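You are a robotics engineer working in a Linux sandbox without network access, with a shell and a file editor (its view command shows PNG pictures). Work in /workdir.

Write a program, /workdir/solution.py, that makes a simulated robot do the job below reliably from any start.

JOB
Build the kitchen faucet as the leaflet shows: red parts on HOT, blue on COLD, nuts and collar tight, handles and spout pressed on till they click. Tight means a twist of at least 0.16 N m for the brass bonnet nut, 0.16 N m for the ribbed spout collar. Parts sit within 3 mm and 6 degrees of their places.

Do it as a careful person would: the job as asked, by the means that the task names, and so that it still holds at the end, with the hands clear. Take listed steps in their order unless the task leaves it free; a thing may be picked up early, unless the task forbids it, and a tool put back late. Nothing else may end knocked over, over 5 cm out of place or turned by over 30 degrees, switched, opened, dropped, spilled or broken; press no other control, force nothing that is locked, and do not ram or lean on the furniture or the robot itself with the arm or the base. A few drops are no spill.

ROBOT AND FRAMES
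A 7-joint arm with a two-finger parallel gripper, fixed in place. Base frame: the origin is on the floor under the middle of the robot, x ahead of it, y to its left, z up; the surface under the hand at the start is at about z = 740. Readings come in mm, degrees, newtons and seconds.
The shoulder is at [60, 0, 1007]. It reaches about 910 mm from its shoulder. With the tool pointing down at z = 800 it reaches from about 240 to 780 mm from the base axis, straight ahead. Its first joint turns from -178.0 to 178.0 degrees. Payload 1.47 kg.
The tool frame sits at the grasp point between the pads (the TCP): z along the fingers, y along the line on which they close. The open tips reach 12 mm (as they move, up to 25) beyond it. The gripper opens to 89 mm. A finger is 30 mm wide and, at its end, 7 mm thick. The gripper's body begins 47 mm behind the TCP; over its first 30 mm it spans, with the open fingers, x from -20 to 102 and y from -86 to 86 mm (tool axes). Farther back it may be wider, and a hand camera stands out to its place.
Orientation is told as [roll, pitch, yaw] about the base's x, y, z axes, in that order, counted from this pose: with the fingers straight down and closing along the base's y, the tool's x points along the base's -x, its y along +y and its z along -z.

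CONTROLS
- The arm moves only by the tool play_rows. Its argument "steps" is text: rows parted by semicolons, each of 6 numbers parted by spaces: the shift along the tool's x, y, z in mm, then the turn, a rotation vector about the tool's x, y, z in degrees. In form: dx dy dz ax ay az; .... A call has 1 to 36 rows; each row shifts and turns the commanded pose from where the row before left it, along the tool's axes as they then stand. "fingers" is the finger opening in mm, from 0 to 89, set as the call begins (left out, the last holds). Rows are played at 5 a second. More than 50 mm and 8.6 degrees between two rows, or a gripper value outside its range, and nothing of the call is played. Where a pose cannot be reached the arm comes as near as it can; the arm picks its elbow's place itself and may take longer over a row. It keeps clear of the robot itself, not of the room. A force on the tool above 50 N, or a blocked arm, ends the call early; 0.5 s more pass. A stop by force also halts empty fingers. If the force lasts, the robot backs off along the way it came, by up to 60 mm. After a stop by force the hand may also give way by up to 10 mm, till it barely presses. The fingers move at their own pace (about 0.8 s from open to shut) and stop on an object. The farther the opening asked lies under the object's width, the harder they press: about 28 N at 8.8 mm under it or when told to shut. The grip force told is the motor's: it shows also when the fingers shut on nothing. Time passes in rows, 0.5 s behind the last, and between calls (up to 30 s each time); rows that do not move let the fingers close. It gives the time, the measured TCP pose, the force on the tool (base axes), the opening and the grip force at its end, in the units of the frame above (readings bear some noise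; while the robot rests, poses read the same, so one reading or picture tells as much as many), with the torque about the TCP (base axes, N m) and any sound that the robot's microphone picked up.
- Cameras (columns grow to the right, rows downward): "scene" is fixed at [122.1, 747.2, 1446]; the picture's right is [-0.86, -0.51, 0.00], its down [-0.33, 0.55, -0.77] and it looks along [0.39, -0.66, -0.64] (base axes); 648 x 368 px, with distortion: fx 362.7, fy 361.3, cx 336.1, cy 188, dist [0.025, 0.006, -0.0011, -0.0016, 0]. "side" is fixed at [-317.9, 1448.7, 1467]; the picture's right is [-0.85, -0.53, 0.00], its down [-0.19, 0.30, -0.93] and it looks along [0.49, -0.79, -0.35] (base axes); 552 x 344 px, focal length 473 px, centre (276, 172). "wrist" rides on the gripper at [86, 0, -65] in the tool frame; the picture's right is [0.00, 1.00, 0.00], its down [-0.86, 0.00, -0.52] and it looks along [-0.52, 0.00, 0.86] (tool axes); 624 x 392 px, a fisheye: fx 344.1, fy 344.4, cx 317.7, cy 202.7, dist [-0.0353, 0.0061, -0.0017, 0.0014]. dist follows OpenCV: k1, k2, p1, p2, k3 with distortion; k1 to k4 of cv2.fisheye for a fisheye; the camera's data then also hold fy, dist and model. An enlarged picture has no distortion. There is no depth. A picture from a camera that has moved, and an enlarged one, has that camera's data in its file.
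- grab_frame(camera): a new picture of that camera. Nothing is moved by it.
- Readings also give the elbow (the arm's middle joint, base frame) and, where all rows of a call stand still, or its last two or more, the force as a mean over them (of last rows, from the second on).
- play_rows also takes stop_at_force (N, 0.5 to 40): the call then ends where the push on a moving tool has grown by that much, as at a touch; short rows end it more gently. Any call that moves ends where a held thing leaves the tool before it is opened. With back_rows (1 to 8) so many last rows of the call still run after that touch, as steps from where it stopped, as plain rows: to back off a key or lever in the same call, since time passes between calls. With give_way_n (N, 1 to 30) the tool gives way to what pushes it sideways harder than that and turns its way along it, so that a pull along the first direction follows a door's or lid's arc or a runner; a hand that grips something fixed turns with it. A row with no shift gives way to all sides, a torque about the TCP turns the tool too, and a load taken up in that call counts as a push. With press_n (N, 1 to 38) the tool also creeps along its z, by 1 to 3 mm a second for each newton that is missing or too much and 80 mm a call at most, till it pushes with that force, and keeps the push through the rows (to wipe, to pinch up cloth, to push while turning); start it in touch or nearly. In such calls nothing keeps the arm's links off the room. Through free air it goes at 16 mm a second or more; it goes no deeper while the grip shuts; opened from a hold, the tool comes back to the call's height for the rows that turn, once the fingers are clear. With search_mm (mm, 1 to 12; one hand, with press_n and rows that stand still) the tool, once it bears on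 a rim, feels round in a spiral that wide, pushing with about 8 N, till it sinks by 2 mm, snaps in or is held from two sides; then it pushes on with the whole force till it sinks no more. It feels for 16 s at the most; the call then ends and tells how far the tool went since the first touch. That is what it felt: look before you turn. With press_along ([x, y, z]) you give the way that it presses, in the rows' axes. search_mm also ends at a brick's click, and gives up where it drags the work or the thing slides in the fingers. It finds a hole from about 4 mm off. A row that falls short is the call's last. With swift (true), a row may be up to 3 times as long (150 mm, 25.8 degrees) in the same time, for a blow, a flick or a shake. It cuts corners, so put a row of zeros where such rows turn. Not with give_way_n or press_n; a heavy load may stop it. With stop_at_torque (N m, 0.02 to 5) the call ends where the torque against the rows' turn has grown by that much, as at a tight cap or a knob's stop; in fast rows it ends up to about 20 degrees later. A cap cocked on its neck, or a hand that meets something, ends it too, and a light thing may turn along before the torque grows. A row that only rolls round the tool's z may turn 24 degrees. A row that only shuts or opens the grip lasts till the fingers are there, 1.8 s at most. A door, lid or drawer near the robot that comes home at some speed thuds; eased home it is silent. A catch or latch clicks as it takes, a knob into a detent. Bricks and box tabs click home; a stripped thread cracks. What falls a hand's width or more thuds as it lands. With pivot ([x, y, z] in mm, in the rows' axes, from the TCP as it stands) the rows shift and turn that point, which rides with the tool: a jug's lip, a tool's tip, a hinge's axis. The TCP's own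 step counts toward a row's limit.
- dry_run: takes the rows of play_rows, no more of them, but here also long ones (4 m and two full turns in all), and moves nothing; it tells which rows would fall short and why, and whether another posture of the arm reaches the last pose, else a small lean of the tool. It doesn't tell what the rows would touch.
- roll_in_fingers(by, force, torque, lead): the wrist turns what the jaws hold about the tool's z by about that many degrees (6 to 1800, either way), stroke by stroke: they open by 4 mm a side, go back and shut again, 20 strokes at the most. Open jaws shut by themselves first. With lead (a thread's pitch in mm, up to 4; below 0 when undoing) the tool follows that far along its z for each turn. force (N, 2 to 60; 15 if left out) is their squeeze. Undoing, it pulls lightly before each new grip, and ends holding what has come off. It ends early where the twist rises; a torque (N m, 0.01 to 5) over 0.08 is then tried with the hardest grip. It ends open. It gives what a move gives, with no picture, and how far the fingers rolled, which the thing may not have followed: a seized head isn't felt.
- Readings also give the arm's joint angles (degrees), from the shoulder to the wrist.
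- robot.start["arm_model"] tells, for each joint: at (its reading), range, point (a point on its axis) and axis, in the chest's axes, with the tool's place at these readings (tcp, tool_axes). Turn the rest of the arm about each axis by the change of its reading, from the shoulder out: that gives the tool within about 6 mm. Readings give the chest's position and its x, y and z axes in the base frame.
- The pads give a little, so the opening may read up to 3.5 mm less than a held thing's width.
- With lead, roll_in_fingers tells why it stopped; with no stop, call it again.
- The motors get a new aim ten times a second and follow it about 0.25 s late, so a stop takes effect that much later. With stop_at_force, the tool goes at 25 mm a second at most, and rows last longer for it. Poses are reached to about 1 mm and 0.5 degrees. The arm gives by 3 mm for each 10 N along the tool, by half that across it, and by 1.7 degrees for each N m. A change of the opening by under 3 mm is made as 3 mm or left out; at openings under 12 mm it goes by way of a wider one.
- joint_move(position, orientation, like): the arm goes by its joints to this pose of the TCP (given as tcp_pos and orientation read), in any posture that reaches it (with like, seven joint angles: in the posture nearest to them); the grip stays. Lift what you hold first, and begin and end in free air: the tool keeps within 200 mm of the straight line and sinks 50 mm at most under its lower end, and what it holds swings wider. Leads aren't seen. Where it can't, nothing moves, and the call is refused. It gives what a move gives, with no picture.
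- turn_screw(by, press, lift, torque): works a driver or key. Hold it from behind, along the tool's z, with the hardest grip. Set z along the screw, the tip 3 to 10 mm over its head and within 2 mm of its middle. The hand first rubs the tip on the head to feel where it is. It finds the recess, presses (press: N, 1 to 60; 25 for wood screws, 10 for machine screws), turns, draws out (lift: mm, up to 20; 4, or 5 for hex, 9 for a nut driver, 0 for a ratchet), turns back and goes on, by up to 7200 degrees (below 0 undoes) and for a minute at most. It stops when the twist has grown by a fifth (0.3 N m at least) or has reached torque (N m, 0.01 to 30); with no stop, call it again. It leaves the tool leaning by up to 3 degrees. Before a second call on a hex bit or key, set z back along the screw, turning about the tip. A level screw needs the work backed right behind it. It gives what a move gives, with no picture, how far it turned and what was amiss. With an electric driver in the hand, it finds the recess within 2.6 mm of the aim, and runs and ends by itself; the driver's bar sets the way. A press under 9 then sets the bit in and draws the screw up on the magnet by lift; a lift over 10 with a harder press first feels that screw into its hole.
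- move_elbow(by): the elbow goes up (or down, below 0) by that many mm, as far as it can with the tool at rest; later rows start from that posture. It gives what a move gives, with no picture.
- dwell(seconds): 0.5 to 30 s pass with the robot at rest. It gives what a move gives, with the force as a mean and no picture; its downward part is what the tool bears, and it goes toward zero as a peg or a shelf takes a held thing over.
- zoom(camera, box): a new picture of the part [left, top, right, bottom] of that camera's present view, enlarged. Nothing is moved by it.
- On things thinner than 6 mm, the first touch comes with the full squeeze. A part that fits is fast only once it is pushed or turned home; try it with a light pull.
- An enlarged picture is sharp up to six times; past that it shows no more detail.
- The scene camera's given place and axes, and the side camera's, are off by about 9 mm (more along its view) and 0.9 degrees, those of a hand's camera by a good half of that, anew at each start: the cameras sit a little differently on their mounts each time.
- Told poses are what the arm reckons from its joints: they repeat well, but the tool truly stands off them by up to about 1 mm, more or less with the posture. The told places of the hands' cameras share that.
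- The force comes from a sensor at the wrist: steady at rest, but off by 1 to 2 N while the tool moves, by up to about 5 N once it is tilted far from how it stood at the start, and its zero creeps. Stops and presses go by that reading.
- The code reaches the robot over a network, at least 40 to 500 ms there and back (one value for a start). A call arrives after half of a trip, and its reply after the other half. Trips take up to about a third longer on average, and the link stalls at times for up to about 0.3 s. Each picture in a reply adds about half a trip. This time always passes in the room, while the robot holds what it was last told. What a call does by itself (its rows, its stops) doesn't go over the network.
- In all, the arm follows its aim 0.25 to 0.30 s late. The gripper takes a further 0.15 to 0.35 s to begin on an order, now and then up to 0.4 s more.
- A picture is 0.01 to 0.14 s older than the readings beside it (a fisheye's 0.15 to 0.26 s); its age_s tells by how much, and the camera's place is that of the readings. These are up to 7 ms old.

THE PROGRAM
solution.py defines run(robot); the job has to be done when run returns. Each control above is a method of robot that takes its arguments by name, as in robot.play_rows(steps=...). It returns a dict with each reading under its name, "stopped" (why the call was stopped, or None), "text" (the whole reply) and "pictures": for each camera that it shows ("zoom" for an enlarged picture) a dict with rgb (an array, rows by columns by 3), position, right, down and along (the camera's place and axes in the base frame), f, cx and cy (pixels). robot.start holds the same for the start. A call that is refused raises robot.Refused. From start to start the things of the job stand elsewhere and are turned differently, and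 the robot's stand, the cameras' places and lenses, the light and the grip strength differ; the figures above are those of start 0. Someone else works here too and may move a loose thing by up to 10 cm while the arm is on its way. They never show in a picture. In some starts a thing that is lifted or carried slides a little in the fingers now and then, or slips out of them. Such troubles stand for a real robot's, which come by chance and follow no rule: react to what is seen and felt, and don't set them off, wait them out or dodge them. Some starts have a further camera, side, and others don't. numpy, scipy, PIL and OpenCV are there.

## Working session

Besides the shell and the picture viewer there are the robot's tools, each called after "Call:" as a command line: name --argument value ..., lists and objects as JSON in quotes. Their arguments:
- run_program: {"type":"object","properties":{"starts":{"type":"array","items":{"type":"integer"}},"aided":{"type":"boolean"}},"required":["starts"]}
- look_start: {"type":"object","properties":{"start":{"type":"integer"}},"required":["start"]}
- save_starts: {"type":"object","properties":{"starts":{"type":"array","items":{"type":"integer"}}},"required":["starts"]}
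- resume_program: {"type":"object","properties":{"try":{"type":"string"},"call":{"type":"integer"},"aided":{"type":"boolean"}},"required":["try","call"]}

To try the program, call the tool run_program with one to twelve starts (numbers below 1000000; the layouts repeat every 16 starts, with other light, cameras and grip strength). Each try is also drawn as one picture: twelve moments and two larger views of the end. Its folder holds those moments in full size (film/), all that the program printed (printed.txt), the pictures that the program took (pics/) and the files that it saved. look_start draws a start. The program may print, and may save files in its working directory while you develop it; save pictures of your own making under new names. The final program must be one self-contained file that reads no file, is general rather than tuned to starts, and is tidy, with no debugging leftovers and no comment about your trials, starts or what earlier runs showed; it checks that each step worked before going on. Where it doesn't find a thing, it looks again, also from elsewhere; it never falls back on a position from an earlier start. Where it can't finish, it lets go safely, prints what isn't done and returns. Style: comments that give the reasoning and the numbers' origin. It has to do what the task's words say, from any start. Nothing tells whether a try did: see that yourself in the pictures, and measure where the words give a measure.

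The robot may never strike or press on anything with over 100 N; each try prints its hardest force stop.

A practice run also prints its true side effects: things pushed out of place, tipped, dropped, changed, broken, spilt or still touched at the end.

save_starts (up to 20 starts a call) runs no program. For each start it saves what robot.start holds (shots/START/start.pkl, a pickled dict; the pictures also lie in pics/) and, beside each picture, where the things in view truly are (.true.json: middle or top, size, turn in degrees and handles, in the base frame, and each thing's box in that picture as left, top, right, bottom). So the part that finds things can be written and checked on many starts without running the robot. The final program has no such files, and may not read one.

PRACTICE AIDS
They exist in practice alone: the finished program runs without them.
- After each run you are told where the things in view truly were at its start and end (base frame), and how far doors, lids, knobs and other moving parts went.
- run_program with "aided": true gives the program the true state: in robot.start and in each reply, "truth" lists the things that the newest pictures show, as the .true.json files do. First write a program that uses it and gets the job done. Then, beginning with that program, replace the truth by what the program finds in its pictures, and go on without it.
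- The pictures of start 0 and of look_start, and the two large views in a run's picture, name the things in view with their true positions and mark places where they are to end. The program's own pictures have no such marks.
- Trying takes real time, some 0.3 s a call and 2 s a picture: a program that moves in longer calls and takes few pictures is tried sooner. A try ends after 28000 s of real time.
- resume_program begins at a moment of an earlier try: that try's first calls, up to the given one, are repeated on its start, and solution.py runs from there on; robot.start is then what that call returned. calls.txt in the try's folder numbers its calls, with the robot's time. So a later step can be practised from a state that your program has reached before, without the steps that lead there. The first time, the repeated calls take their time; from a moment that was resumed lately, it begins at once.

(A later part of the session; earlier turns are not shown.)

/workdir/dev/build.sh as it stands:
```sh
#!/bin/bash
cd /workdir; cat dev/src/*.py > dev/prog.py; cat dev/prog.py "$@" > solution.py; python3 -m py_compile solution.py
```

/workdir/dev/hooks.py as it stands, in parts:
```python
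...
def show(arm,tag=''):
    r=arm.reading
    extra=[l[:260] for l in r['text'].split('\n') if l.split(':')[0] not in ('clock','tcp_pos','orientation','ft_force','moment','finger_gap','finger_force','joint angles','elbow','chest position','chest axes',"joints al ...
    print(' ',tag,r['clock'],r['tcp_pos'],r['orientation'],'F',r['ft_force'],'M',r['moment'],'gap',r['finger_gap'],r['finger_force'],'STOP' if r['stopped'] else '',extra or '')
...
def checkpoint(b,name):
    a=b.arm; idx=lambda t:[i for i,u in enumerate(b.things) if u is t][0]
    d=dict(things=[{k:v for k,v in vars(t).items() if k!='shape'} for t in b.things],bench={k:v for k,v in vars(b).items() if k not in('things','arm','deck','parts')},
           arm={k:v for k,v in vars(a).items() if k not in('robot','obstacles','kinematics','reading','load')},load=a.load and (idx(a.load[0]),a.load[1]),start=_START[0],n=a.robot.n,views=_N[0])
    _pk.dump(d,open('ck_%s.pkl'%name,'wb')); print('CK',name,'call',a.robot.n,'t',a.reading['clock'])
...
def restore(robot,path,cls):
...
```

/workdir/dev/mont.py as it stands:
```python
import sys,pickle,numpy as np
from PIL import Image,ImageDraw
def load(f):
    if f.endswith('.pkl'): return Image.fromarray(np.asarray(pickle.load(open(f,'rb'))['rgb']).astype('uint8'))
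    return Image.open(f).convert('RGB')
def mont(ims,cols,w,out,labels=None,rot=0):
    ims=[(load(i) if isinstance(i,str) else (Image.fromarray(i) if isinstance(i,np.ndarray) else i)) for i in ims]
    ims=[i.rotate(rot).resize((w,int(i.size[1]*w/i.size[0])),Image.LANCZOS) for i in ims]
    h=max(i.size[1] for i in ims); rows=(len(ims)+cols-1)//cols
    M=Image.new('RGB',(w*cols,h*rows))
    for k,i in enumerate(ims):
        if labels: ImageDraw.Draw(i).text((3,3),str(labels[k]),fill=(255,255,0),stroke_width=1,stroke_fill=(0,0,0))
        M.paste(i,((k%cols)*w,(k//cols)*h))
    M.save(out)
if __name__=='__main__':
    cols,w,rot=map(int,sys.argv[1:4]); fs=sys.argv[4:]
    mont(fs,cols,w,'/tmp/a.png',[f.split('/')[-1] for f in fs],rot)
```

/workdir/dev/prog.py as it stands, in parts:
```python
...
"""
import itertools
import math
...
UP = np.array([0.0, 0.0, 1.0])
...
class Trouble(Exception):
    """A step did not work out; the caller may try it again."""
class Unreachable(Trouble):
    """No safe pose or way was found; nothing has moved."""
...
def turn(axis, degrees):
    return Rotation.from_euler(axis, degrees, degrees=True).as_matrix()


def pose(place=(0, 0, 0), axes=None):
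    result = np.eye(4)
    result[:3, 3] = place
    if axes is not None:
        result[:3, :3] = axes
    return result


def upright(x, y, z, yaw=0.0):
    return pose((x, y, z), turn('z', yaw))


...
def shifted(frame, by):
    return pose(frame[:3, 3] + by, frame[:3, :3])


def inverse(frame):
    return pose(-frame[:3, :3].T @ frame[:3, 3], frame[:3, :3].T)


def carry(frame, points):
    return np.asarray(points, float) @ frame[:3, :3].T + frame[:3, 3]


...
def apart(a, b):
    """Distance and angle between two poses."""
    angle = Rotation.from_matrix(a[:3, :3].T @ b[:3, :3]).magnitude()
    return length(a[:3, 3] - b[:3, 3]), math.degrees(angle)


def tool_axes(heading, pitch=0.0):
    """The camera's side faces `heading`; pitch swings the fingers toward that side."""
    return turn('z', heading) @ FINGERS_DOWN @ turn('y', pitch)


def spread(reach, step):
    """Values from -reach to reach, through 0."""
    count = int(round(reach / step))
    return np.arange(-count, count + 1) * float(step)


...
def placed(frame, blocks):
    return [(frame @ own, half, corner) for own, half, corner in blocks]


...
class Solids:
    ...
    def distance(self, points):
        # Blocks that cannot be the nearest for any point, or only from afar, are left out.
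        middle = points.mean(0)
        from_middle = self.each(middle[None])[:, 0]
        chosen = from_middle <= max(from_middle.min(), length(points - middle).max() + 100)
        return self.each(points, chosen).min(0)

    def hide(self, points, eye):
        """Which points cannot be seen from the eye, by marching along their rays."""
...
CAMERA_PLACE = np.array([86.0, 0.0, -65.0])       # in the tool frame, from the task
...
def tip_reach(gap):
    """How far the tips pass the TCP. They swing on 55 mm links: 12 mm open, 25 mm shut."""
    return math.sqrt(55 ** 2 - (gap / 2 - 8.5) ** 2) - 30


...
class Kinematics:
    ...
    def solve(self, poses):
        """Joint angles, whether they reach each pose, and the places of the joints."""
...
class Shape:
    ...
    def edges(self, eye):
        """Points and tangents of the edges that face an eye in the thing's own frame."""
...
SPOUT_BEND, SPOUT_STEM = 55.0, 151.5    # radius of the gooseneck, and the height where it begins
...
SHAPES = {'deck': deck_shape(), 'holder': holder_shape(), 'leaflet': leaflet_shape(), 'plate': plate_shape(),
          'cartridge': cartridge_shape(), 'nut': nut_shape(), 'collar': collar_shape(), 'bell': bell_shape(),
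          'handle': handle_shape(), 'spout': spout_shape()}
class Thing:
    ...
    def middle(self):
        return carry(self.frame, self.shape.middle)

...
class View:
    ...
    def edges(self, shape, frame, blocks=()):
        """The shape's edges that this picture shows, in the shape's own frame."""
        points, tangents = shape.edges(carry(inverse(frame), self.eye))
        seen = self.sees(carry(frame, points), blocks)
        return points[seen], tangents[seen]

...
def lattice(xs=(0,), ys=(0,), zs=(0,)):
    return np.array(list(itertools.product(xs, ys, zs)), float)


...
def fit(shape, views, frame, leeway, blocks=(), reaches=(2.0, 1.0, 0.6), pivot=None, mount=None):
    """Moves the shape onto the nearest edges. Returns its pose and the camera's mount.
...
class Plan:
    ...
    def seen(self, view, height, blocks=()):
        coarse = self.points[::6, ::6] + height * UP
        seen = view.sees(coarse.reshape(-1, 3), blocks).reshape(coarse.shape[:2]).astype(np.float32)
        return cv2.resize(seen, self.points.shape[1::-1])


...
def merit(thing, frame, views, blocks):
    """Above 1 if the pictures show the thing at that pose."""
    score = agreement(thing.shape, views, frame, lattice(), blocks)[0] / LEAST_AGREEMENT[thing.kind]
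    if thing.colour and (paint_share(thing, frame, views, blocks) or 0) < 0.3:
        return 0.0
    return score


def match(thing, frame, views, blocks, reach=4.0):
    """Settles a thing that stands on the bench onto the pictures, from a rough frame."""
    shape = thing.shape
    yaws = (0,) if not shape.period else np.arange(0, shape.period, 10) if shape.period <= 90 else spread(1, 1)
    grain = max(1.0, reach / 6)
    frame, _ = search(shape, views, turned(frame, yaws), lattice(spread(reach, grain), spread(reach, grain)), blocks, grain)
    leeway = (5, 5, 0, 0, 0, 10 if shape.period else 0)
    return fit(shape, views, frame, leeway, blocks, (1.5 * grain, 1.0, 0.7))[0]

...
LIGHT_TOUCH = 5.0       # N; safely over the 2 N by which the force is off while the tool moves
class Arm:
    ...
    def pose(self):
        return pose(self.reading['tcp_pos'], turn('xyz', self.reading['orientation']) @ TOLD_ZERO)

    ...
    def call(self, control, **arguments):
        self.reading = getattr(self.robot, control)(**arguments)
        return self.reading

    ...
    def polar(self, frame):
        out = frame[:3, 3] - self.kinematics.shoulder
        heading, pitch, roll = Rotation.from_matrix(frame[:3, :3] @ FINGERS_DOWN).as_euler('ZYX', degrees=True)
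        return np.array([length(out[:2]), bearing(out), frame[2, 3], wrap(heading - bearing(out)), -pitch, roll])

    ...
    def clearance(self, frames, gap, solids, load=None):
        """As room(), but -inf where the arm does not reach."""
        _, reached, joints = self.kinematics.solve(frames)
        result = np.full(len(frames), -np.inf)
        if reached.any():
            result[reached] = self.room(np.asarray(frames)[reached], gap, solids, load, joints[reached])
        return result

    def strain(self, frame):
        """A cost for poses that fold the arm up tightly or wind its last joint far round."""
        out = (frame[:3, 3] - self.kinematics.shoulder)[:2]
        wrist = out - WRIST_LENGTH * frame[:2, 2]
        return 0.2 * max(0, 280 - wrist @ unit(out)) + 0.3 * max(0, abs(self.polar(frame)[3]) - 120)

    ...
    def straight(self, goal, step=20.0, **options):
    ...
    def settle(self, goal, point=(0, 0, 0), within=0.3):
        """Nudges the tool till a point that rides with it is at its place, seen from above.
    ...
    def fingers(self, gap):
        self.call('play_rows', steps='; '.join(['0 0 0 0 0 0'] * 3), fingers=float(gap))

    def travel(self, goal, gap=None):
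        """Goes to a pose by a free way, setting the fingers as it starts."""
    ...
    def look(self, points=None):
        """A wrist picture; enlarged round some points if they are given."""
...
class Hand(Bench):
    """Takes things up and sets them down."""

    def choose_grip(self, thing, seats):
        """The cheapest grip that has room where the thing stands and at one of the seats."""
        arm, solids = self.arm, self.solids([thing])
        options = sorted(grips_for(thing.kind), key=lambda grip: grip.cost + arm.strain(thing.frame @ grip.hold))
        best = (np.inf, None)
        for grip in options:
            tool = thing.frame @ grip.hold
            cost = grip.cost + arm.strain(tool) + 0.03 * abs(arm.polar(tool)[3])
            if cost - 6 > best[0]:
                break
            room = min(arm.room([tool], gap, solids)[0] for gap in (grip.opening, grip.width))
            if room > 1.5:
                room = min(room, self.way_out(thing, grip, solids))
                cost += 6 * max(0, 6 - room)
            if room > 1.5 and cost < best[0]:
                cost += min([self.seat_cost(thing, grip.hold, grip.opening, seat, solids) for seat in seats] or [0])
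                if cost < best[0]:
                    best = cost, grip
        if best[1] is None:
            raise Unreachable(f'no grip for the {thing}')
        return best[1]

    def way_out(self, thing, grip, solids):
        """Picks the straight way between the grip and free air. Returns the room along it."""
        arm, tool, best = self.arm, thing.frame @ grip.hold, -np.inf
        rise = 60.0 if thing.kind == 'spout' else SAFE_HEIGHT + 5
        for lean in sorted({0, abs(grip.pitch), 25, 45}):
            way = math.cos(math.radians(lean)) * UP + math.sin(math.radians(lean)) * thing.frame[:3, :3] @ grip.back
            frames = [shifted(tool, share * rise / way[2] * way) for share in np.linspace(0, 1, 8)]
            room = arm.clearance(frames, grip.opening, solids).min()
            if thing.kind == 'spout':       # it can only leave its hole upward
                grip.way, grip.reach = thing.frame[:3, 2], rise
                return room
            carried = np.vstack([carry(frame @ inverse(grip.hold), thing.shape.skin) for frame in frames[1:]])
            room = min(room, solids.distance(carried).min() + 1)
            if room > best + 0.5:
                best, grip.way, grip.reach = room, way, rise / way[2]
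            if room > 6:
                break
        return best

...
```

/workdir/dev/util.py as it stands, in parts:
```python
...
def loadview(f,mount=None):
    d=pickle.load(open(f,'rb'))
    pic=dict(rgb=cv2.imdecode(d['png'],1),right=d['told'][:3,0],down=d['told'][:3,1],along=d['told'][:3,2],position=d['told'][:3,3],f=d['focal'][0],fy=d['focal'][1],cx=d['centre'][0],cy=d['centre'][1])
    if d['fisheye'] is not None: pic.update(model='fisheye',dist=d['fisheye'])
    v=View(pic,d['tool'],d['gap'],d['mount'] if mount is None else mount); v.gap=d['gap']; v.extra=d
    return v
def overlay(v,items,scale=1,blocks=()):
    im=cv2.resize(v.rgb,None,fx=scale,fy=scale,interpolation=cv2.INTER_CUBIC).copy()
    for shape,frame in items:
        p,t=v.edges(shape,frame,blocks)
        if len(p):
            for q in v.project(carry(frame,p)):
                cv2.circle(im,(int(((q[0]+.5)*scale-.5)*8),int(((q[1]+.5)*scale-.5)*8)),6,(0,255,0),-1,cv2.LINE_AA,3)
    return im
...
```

View /tmp/a.png

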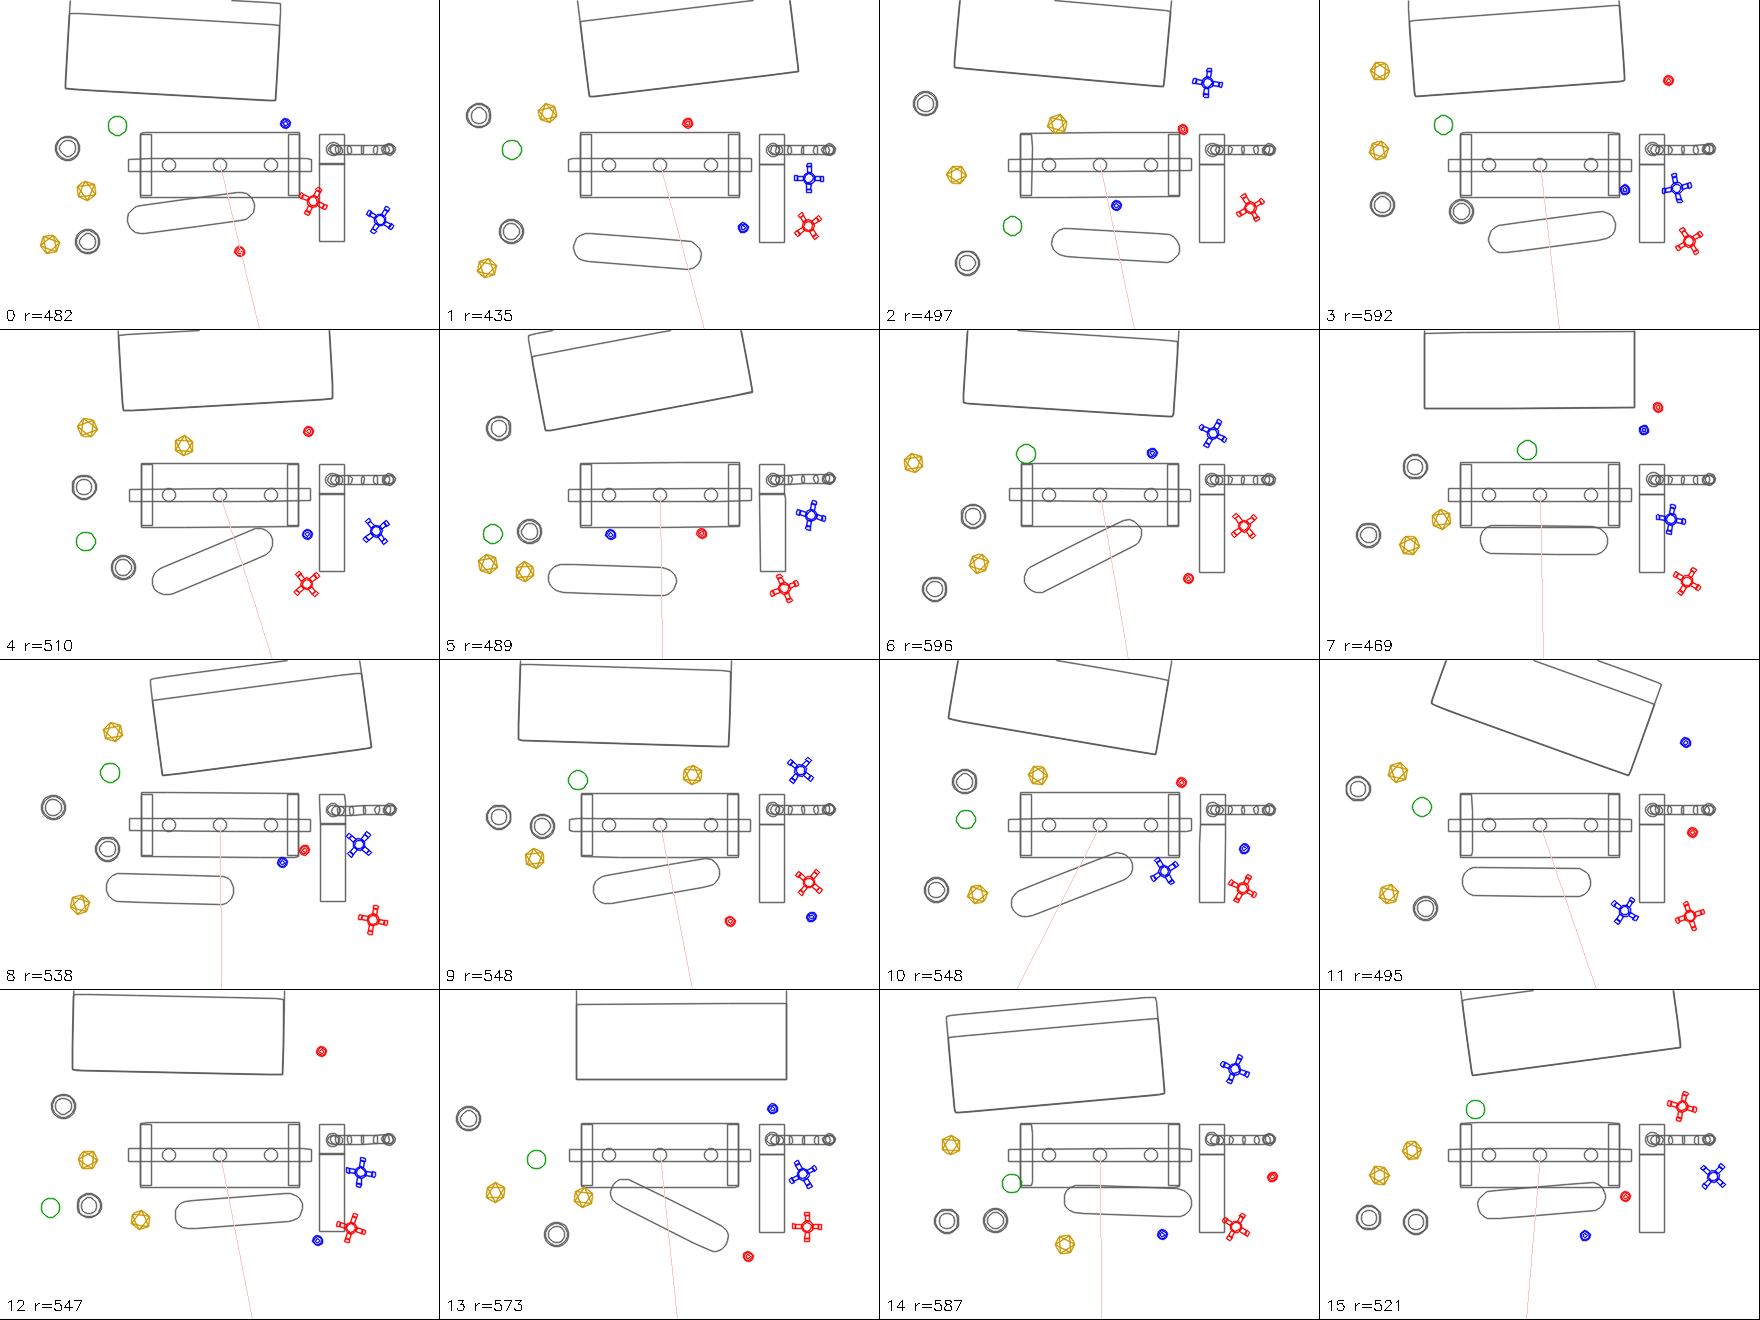

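```bash
cd /workdir
cat > dev/src/70_grips.py <<'EOF'


# ---------------------------------------------------------------- choosing a grip

class Grip:
    """One way to take a thing. hold: the tool's pose in the thing's frame."""

    def __init__(self, cost, width, point, heading, pitch, aside=0.0, spare=14.0):
        """point: where the pads' lowest corner is to be; aside: how far off their middle the thing is held."""
        self.pitch, self.width, self.opening = pitch, width, width + spare
        # Fingers straight down slip least; a narrow opening or the pad's edge leave less room for error.
        self.cost = cost + abs(pitch) + 2 * abs(aside) + 2 * max(0, 14 - spare)
        # A tilted pad meets the thing near its low corner, so that as much of it as can be bears.
        sine, axes = math.sin(math.radians(pitch)), tool_axes(heading, pitch)
        across = -10.5 * math.sin(math.radians(2 * pitch))
        contact = np.array(point) + (15 * abs(sine) + across * sine) * UP + aside * turn('z', heading)[:, 0]
        self.hold = pose(contact - axes @ (across, 0, tip_reach(width)), axes)
        self.back = turn('z', heading)[:, 0] * (1 if pitch < 0 else -1)
        self.way = self.reach = None        # the way out to free air, and its length


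PITCHES = (0, 10, -10, 20, -20, 30, -30, 40, -40, 50, 60)
ALL_ROUND = range(0, 360, 15)


@functools.cache
def grips_for(kind):
    def family(cost, width, point, headings, asides=(0,), pitches=PITCHES, spares=(14, 8)):
        return [Grip(cost, width, point, *rest) for rest in itertools.product(headings, pitches, asides, spares)]

    def skewed(headings):
        return [heading + skew for heading in headings for skew in (-12, 12)]

    if kind == 'plate':
        return [grip for x in spread(30, 15) for grip in family(0.5 * abs(x), 56, (x, 0, 1.5), (0, 180), pitches=PITCHES[:5])]
    if kind == 'spout':     # from above at the root of the bend, else from aside by the stem
        return (family(0, 18, (4, 0, SPOUT_STEM), (0, 180), pitches=PITCHES[:7], spares=(24,))
                + family(0, 18, (0, 0, 105), ALL_ROUND, pitches=(45, 60, 75), spares=(24,)))
    if kind == 'cartridge':
        return family(0, 16, (0, 0, 29), ALL_ROUND, spread(10, 5))
    if kind == 'nut':       # gripped a little askew, it turns its flats to the pads
        flats = range(0, 360, 60)
        return (family(0, 34, (0, 0, 1.5), flats, spread(10, 5))
                + family(10, 34, (0, 0, 1.5), skewed(flats), spread(10, 5), spares=(12,)))
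    if kind == 'handle':    # with two knobs on each pad, else by the ends of two knobs
        return (family(0, 43, (0, 0, 16), range(45, 360, 90))
                + family(20, 58, (0, 0, 17), [0, 90, 180, 270] + skewed(range(0, 360, 90)), spread(5, 5)))
    width = {'collar': 38, 'bell': 49}[kind]
    return (family(0, width, (0, 0, 8), ALL_ROUND, spread(10, 5))
            + family(15, width, (0, 0, 16), ALL_ROUND, spread(10, 5), spares=(8,)))
EOF
sed -i 's/^import itertools/import functools\nimport itertools/' dev/src/10_head.py
sed -i 's/np.arange(0, shape.period, 10) if shape.period <= 90/spread(shape.period \/\/ 20 * 10, 10) if shape.period <= 90/' dev/src/45_finding.py
cat > dev/src/80_hand.py <<'EOF'


# ---------------------------------------------------------------- taking and setting down

SAFE_HEIGHT = 80.0      # over the bench; the tallest loose part is 62 mm high
SQUEEZE = 12.0          # mm under a thing's width; 8.8 already give the full 28 N


class Hand(Bench):
    """Takes things up and sets them down."""

    def choose_grip(self, thing, seats=()):
        """The cheapest grip that has room where the thing stands and at one of the seats."""
        arm, solids, best = self.arm, self.solids([thing]), (np.inf, None)
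        for grip in sorted(grips_for(thing.kind), key=lambda grip: grip.cost):
            if grip.cost >= best[0]:
                break
            tool = thing.frame @ grip.hold
            room = arm.room([tool], grip.opening, solids)[0]
            if room < 1.5:
                continue
            room = min(room, arm.room([tool], grip.width, solids)[0])
            cost = grip.cost + arm.strain(tool) + 0.03 * abs(arm.polar(tool)[3])
            if cost + 6 * max(0, 6 - room) >= best[0] or not arm.kinematics.solve([tool])[1][0]:
                continue
            room = min(room, self.way_out(thing, grip, solids))
            cost += 6 * max(0, 6 - room)
            if room > 1.5 and cost < best[0]:
                eye = carry(shifted(tool, grip.reach * grip.way), CAMERA_PLACE)
                cost += 20 * solids.hide(carry(thing.frame, thing.shape.points), eye).mean()
                cost += min([self.seat_cost(grip.hold, grip.opening, seat, solids) for seat in seats] or [0])
                if cost < best[0]:
                    best = cost, grip
        if best[1] is None:
            raise Unreachable(f'no grip for the {thing}')
        self.way_out(thing, best[1], solids)
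        return best[1]

    def way_out(self, thing, grip, solids):
        """Picks the straight way between the grip and free air. Returns the room along it."""
        arm, tool, best = self.arm, thing.frame @ grip.hold, -np.inf
        if thing.kind == 'spout':       # it can only leave its hole along its stem
            grip.way, grip.reach = thing.frame[:3, 2], 55.0
            return arm.clearance([tool, shifted(tool, grip.reach * grip.way)], grip.opening, solids).min()
        for lean in np.radians(sorted({0, abs(grip.pitch), 25, 45})):
            way = math.cos(lean) * UP + math.sin(lean) * thing.frame[:3, :3] @ grip.back
            frames = [shifted(tool, share * SAFE_HEIGHT / way[2] * way) for share in np.linspace(0, 1, 9)]
            # The thing may stand in touch with something, but must not be drawn into it.
            gaps = [solids.distance(carry(frame @ inverse(grip.hold), thing.shape.skin)).min() for frame in frames]
            room = min(arm.clearance(frames, grip.opening, solids).min(), min(gaps[1:]) + max(0, 3 - gaps[0]))
            if room > best + 0.5:
                best, grip.way, grip.reach = room, way, SAFE_HEIGHT / way[2]
            if room > 5:
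                break
        return best

    def seat_cost(self, hold, opening, seat, solids):
        """What it costs to bring a thing down onto a seat with this hold; inf if it cannot be done."""
        arm, tool = self.arm, seat @ hold
        room = arm.room([tool], opening, solids)[0]
        if room > 1 and arm.strain(tool) < 15:
            room = min(room, arm.clearance([shifted(tool, z * UP) for z in (0, 30, 75)], opening, solids).min())
            if room > 1:
                return arm.strain(tool) + 0.05 * abs(arm.polar(tool)[3]) + 3 * max(0, 4 - room)
        return np.inf

    def still_there(self, thing):
        """Refits a standing thing in a close picture. It may have been moved since it was seen."""
        view = self.arm.look(carry(thing.frame, thing.shape.skin) + lattice((-8, 8), (-8, 8))[:, None])
        blocks = self.blocks([thing])
        if len(view.edges(thing.shape, thing.frame, blocks)[0]) < 0.45 * len(thing.shape.points):
            return True                 # hidden from here; the grip will tell
        if thing.kind == 'spout':
            frame = fit(thing.shape, [view], thing.frame, (1, 1, 0.5, 1, 1, 3), blocks, (3, 2, 1))[0]
        else:
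            frame = match(thing, thing.frame, [view], blocks, 5)
        trace('close', thing, round(merit(thing, frame, [view], blocks), 2), (inverse(thing.frame) @ frame)[:3, 3], apart(thing.frame, frame))
        if merit(thing, frame, [view], blocks) < 0.9:
            return False
        thing.frame = frame
        return True

    def take(self, thing, seats=()):
        """Lifts a thing into free air with a grip that suits one of the seats."""
        arm = self.arm
        for _ in range(6):
            grip, expected = self.choose_grip(thing, seats), thing.frame
            arm.travel(shifted(thing.frame @ grip.hold, grip.reach * grip.way), grip.opening)
            if not self.still_there(thing):
                self.seek(thing)
            elif np.all(np.array(apart(expected, thing.frame)) < (2, 5)):
                break
        else:
            raise Trouble(f'the {thing} does not keep its place')
        tool = thing.frame @ grip.hold
        free = shifted(tool, grip.reach * grip.way)
        arm.settle(free, within=1.0)
        if arm.straight(tool, stop_at_force=LIGHT_TOUCH) and apart(arm.pose, tool)[0] > 3:
            arm.straight(free)
            raise Trouble(f'the hand met something on its way to the {thing}')
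        arm.settle(tool, within=0.8)
        arm.fingers(max(0, grip.width - SQUEEZE))
        if not -4.5 < arm.gap - grip.width < 3:
            arm.fingers(grip.opening)
            arm.straight(free)
            raise Trouble(f'the {thing} was not gripped')
        hold = inverse(arm.pose) @ thing.frame
        # The pads have drawn it to their middle.
        arm.load = thing, shifted(hold, (0, (inverse(grip.hold) - hold)[1, 3], 0))
        self.grip = grip
        if arm.straight(shifted(arm.pose, grip.reach * grip.way), stop_at_force=15):
            raise Trouble(f'the {thing} did not come up')

    def measure_load(self):
        """Fits the held thing's pose in the fingers, where it may have slid. Returns how far it had."""
        arm = self.arm
        thing, hold = arm.load
        view = arm.look(carry(arm.pose @ hold, thing.shape.skin) + lattice((-4, 4), (-4, 4))[:, None])
        tool, blocks = view.tool, self.blocks()
        pads = tool @ pose((0, 0, tip_reach(arm.gap) - 10))
        frame = fit(thing.shape, [view], tool @ hold, (2, 0.3, 2, 0.5, 2, 1), blocks, (1.5, 0.8, 0.5), pads)[0]
        move = inverse(pads) @ frame @ inverse(tool @ hold) @ pads
        trace('in hand', thing, round(merit(thing, frame, [view], blocks), 2), move[:3, 3], Rotation.from_matrix(move[:3, :3]).as_rotvec(degrees=True))
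        return inverse(tool) @ frame, view
EOF
cat >> dev/hooks.py <<'EOF'
def trace(*a): print('   ',*a)
def where(b,tag=''):
    """held thing in deck frame"""
    a=b.arm; f=inverse(b.deck.frame)@a.pose@a.load[1]
    print('  >',tag,f[:3,3],Rotation.from_matrix(f[:3,:3]).as_euler('ZYX',degrees=True),'F',np.round(b.deck.frame[:3,:3].T@a.reading['ft_force'],1),'M',np.round(b.deck.frame[:3,:3].T@a.reading['moment'],2),a.gap,'STOP' if a.reading['stopped'] else '',[l for l in a.reading['text'].split('\n') if 'sound' in l or 'heard' in l])
EOF
cat >> dev/util.py <<'EOF'
import prog; prog.trace=lambda *a:None
EOF
cat > dev/t2.py <<'EOF'
def run(robot):
    b=restore(robot,'/workdir/runs/014_start1/ck_survey.pkl',Hand); a=b.arm
    def go(t,y,z_entry,z_seat,yaws,force=8):
        seats=[b.deck.frame@upright(0,y,z_seat,w) for w in yaws]
        b.take(t,seats); show(a,'lifted')
        h,v=b.measure_load()
        sol=b.solids(); seat=min(seats,key=lambda s:b.seat_cost(b.grip.hold,b.grip.opening,s,sol))
        hover=shifted(seat,(z_entry-z_seat+4)*UP)
        a.travel(shifted(hover,20*UP)@inverse(a.load[1])); a.straight(hover@inverse(a.load[1]),stop_at_force=5)
        a.settle(hover@inverse(a.load[1]),a.load[1][:3,3]); where(b,'hover')
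        h,v=b.measure_load(); _pk.dump((t.kind,v.tool@h,v.tool@a.load[1],v.number),open('h_%d.pkl'%v.number,'wb'))
        checkpoint(b,'hover%d'%v.number)
        a.straight(shifted(a.pose,-(z_entry-z_seat+6)*UP),step=5,stop_at_force=force); where(b,'down'); a.call('dwell',seconds=.5); where(b,'rest')
        t.frame=a.pose@a.load[1]; a.look(carry(t.frame,t.shape.skin)+lattice((-8,8),(-8,8),(-10,0))[:,None]); a.fingers(b.grip.opening); a.load=None; a.straight(shifted(a.pose,60*UP)); a.look(carry(t.frame,t.shape.skin)+lattice((-8,8),(-8,8),(-10,0))[:,None])
    go(b.parts[0],0,35.5,0,(90,270)); checkpoint(b,'plate')
    go(b.parts[1],101.6,33.4,0,range(0,360,30)); checkpoint(b,'c1')
EOF
dev/build.sh dev/hooks.py dev/t2.py
```

```text
(no output)
```

Call:
resume_program --try "runs/014_start1" --call 54 --aided true

```text
start 1: the program crashed; ended at 116 s after 17 calls; force stops 0; side effects: faucet plate is still touched; picture: runs/015_start1/film.png
truly, at the start (base frame, mm): chrome deck plate middle [307.0, 155.0, 746.0], turned -95.0 degrees; red valve cartridge middle [563.0, 53.0, 771.0], turned -147.0 degrees; chrome bell cover middle [347.0, 407.0, 758.0], turned -123.0 degrees; blue valve cartridge middle [353.0, -57.0, 771.0], turned -41.0 degrees; chrome bell cover middle [579.0, 471.0, 758.0], turned -77.0 degrees; brass bonnet nut middle [273.0, 456.0, 747.0], turned 19.0 degrees; brass bonnet nut middle [584.0, 334.0, 747.0], turned 41.0 degrees; red cross handle middle [357.0, -187.0, 756.0], turned -145.0 degrees; blue cross handle middle [452.0, -189.0, 756.0], turned 180.0 degrees; ribbed spout collar middle [511.0, 405.0, 755.0], turned -100.0 degrees; gooseneck spout middle [510.0, -172.0, 847.0], turned 0.0 degrees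; steel panel cover middle [385.0, 617.0, 764.0], turned -90.0 degrees; green ground bar middle [520.0, 590.0, 755.0], turned -90.0 degrees
truly, at the end (base frame, mm): chrome deck plate middle [481.0, 110.0, 866.0], turned -90.0 degrees; red valve cartridge middle [563.0, 53.0, 771.0], turned -147.0 degrees; chrome bell cover middle [347.0, 407.0, 758.0], turned -123.0 degrees; blue valve cartridge middle [353.0, -57.0, 771.0], turned -41.0 degrees; chrome bell cover middle [579.0, 471.0, 758.0], turned -77.0 degrees; brass bonnet nut middle [273.0, 456.0, 747.0], turned 19.0 degrees; brass bonnet nut middle [584.0, 334.0, 747.0], turned 41.0 degrees; red cross handle middle [357.0, -187.0, 756.0], turned -145.0 degrees; blue cross handle middle [452.0, -189.0, 756.0], turned 180.0 degrees; ribbed spout collar middle [511.0, 405.0, 755.0], turned -100.0 degrees; gooseneck spout middle [510.0, -172.0, 847.0], turned 0.0 degrees; faucet leaflet middle [737.0, 53.0, 873.0], turned -83.0 degrees
    close plate 1.69 [-1.03  0.71  0.  ] (np.float64(1.2552627677612875), 0.1522904136618356)
  lifted 105.4 [307.5, 155.1, 844.1] [-0.1, -0.1, -94.7] F [0.0, -0.2, -1.8] M [0.02, -0.01, -0.01] gap 56.0 27.7  
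    in hand plate 1.59 [-0.14  0.62  0.28] [0.45 0.08 0.01]
  > hover [-0.14  0.18 39.5 ] [89.93 -0.1   0.1 ] F [ 0.1 -0.2 -1.4] M [0.01 0.01 0.01] 56.0  []
    in hand plate 1.6 [0.06 0.98 0.24] [ 1.17  0.09 -0.16]
Traceback (most recent call last):
  File "solution.py", line 1390, in run
    go(b.parts[0],0,35.5,0,(90,270)); checkpoint(b,'plate')
    ~~^^^^^^^^^^^^^^^^^^^^^^^^^^^^^^
  File "solution.py", line 1387, in go
    checkpoint(b,'hover%d'%v.number)
    ~~~~~~~~~~^^^^^^^^^^^^^^^^^^^^^^
  File "solution.py", line 1357, in checkpoint
    _pk.dump(d,open('ck_%s.pkl'%name,'wb')); print('CK',name,'call',a.robot.n,'t',a.reading['clock'])
    ~~~~~~~~^^^^^^^^^^^^^^^^^^^^^^^^^^^^^^^
_pickle.PicklingError: Can't pickle <class '<run_path>.Grip'>: import of module '<run_path>' failed
```

```bash
cd /workdir && sed -i 's/        self.grip = grip/        self.opening = grip.opening/' dev/src/80_hand.py && sed -i 's/b.seat_cost(b.grip.hold,b.grip.opening/b.seat_cost(inverse(a.load[1]),b.opening/; s/b.grip.opening/b.opening/' dev/t2.py && dev/build.sh dev/hooks.py dev/t2.py
```

```text
(no output)
```

Call:
resume_program --try "runs/014_start1" --call 54 --aided true

```text
start 1: the program ran to its end; ended at 173 s after 62 calls; force stops 0; side effects: none; picture: runs/016_start1/film.png
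truly, at the start (base frame, mm): chrome deck plate middle [307.0, 155.0, 746.0], turned -95.0 degrees; red valve cartridge middle [563.0, 53.0, 771.0], turned -147.0 degrees; chrome bell cover middle [347.0, 407.0, 758.0], turned -123.0 degrees; blue valve cartridge middle [353.0, -57.0, 771.0], turned -41.0 degrees; chrome bell cover middle [579.0, 471.0, 758.0], turned -77.0 degrees; brass bonnet nut middle [273.0, 456.0, 747.0], turned 19.0 degrees; brass bonnet nut middle [584.0, 334.0, 747.0], turned 41.0 degrees; red cross handle middle [357.0, -187.0, 756.0], turned -145.0 degrees; blue cross handle middle [452.0, -189.0, 756.0], turned 180.0 degrees; ribbed spout collar middle [511.0, 405.0, 755.0], turned -100.0 degrees; gooseneck spout middle [510.0, -172.0, 847.0], turned 0.0 degrees; steel panel cover middle [385.0, 617.0, 764.0], turned -90.0 degrees; green ground bar middle [520.0, 590.0, 755.0], turned -90.0 degrees
truly, at the end (base frame, mm): chrome deck plate middle [480.0, 110.0, 826.0], turned -90.0 degrees; red valve cartridge middle [481.0, 212.0, 879.0], turned -116.0 degrees; chrome bell cover middle [347.0, 407.0, 758.0], turned -123.0 degrees; blue valve cartridge middle [353.0, -57.0, 771.0], turned -41.0 degrees; chrome bell cover middle [579.0, 471.0, 758.0], turned -77.0 degrees; brass bonnet nut middle [273.0, 456.0, 747.0], turned 19.0 degrees; brass bonnet nut middle [584.0, 334.0, 747.0], turned 41.0 degrees; red cross handle middle [357.0, -187.0, 756.0], turned -145.0 degrees; blue cross handle middle [452.0, -189.0, 756.0], turned 180.0 degrees; ribbed spout collar middle [511.0, 405.0, 755.0], turned -100.0 degrees; gooseneck spout middle [510.0, -172.0, 847.0], turned 0.0 degrees; faucet leaflet middle [737.0, 53.0, 873.0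], turned -83.0 degrees; green ground bar middle [520.0, 590.0, 755.0], turned -90.0 degrees
    close plate 1.68 [-1.07  0.59  0.  ] (np.float64(1.2192963864746724), 0.1628071799467361)
  lifted 105.4 [306.9, 155.5, 844.3] [-0.2, 0.0, -94.6] F [0.3, 0.0, -1.5] M [0.0, 0.04, 0.0] gap 56.0 28.3  
    in hand plate 1.52 [-0.04  0.42  0.31] [ 0.41  0.19 -0.03]
  > hover [-0.45 -0.61 39.2 ] [90.02 -0.3   0.  ] F [ 0.3 -0.2 -1.6] M [0.02 0.04 0.  ] 56.0  []
    in hand plate 0.54 [ 0.43 -0.13  0.41] [ 0.88 -0.17  0.11]
CK hover17 call 77 t 120.9
  > down [0.3  0.15 3.6 ] [89.82 -0.2  -0.1 ] F [-0.3 -0.3 -0.1] M [ 0.16 -0.02  0.05] 56.0 STOP []
  > rest [-0.7   0.15  3.8 ] [89.82 -0.2  -0.1 ] F [-0.3 -0.4  0.1] M [ 0.03 -0.02  0.01] 56.0  []
CK plate call 85 t 130.9
    close red cartridge 2.94 [-0.73 -2.11  0.  ] (np.float64(2.231834110527646), 2.9752576549214725e-19)
    close red cartridge 2.96 [-0.11  0.09  0.  ] (np.float64(0.14689775071608308), 1.1607468660193423e-19)
  lifted 151.9 [578.8, 53.2, 876.7] [-0.1, -9.8, -179.8] F [0.2, -0.1, -0.3] M [0.02, 0.03, -0.01] gap 15.7 27.9  
    in hand red cartridge 3.39 [-0.06 -1.01  0.1 ] [-0.34  0.02  0.18]
  > hover [ -0.09 101.39  37.31] [29.92  0.2  -0.1 ] F [ 0.2  0.  -0.2] M [-0.    0.02  0.01] 15.7  []
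    in hand red cartridge 2.96 [ 0.24 -0.44  0.01] [-0.35  0.   -0.05]
CK hover23 call 108 t 162.9
  > down [  0.56 101.11  27.51] [29.93  0.2  -0.2 ] F [ 2.2  0.7 -6.3] M [ 0.07 -0.11  0.01] 15.7 STOP []
  > rest [  0.33 101.04  27.91] [29.92  0.3  -0.1 ] F [ 0.3 -0.1 -7.2] M [ 0.02 -0.01  0.01] 15.7  []
CK c1 call 116 t 172.6
```

```bash
cd /workdir && cat > /tmp/v1.py <<'EOF'
import sys; sys.path.insert(0,'/workdir/dev')
from util import *
d='/workdir/runs/016_start1'; D=pickle.load(open(d+'/ck_c1.pkl','rb'))['things'][0]['frame']
ims=[]
for n in (17,23):
    k,f,f0,_=pickle.load(open(d+f'/h_{n}.pkl','rb')); v=loadview(d+f'/view{n:03d}.pkl')
    ims.append(overlay(v,[(SHAPES[k],f),(SHAPES['deck'],D)],1.5,placed(f,SHAPES[k].blocks)))
    ims+= [loadview(d+f'/view{m:03d}.pkl').rgb for m in (n+1,n+2)]
mont(ims,3,600,'/tmp/a.png')
EOF
python3 /tmp/v1.py
```

```text
(no output)
```

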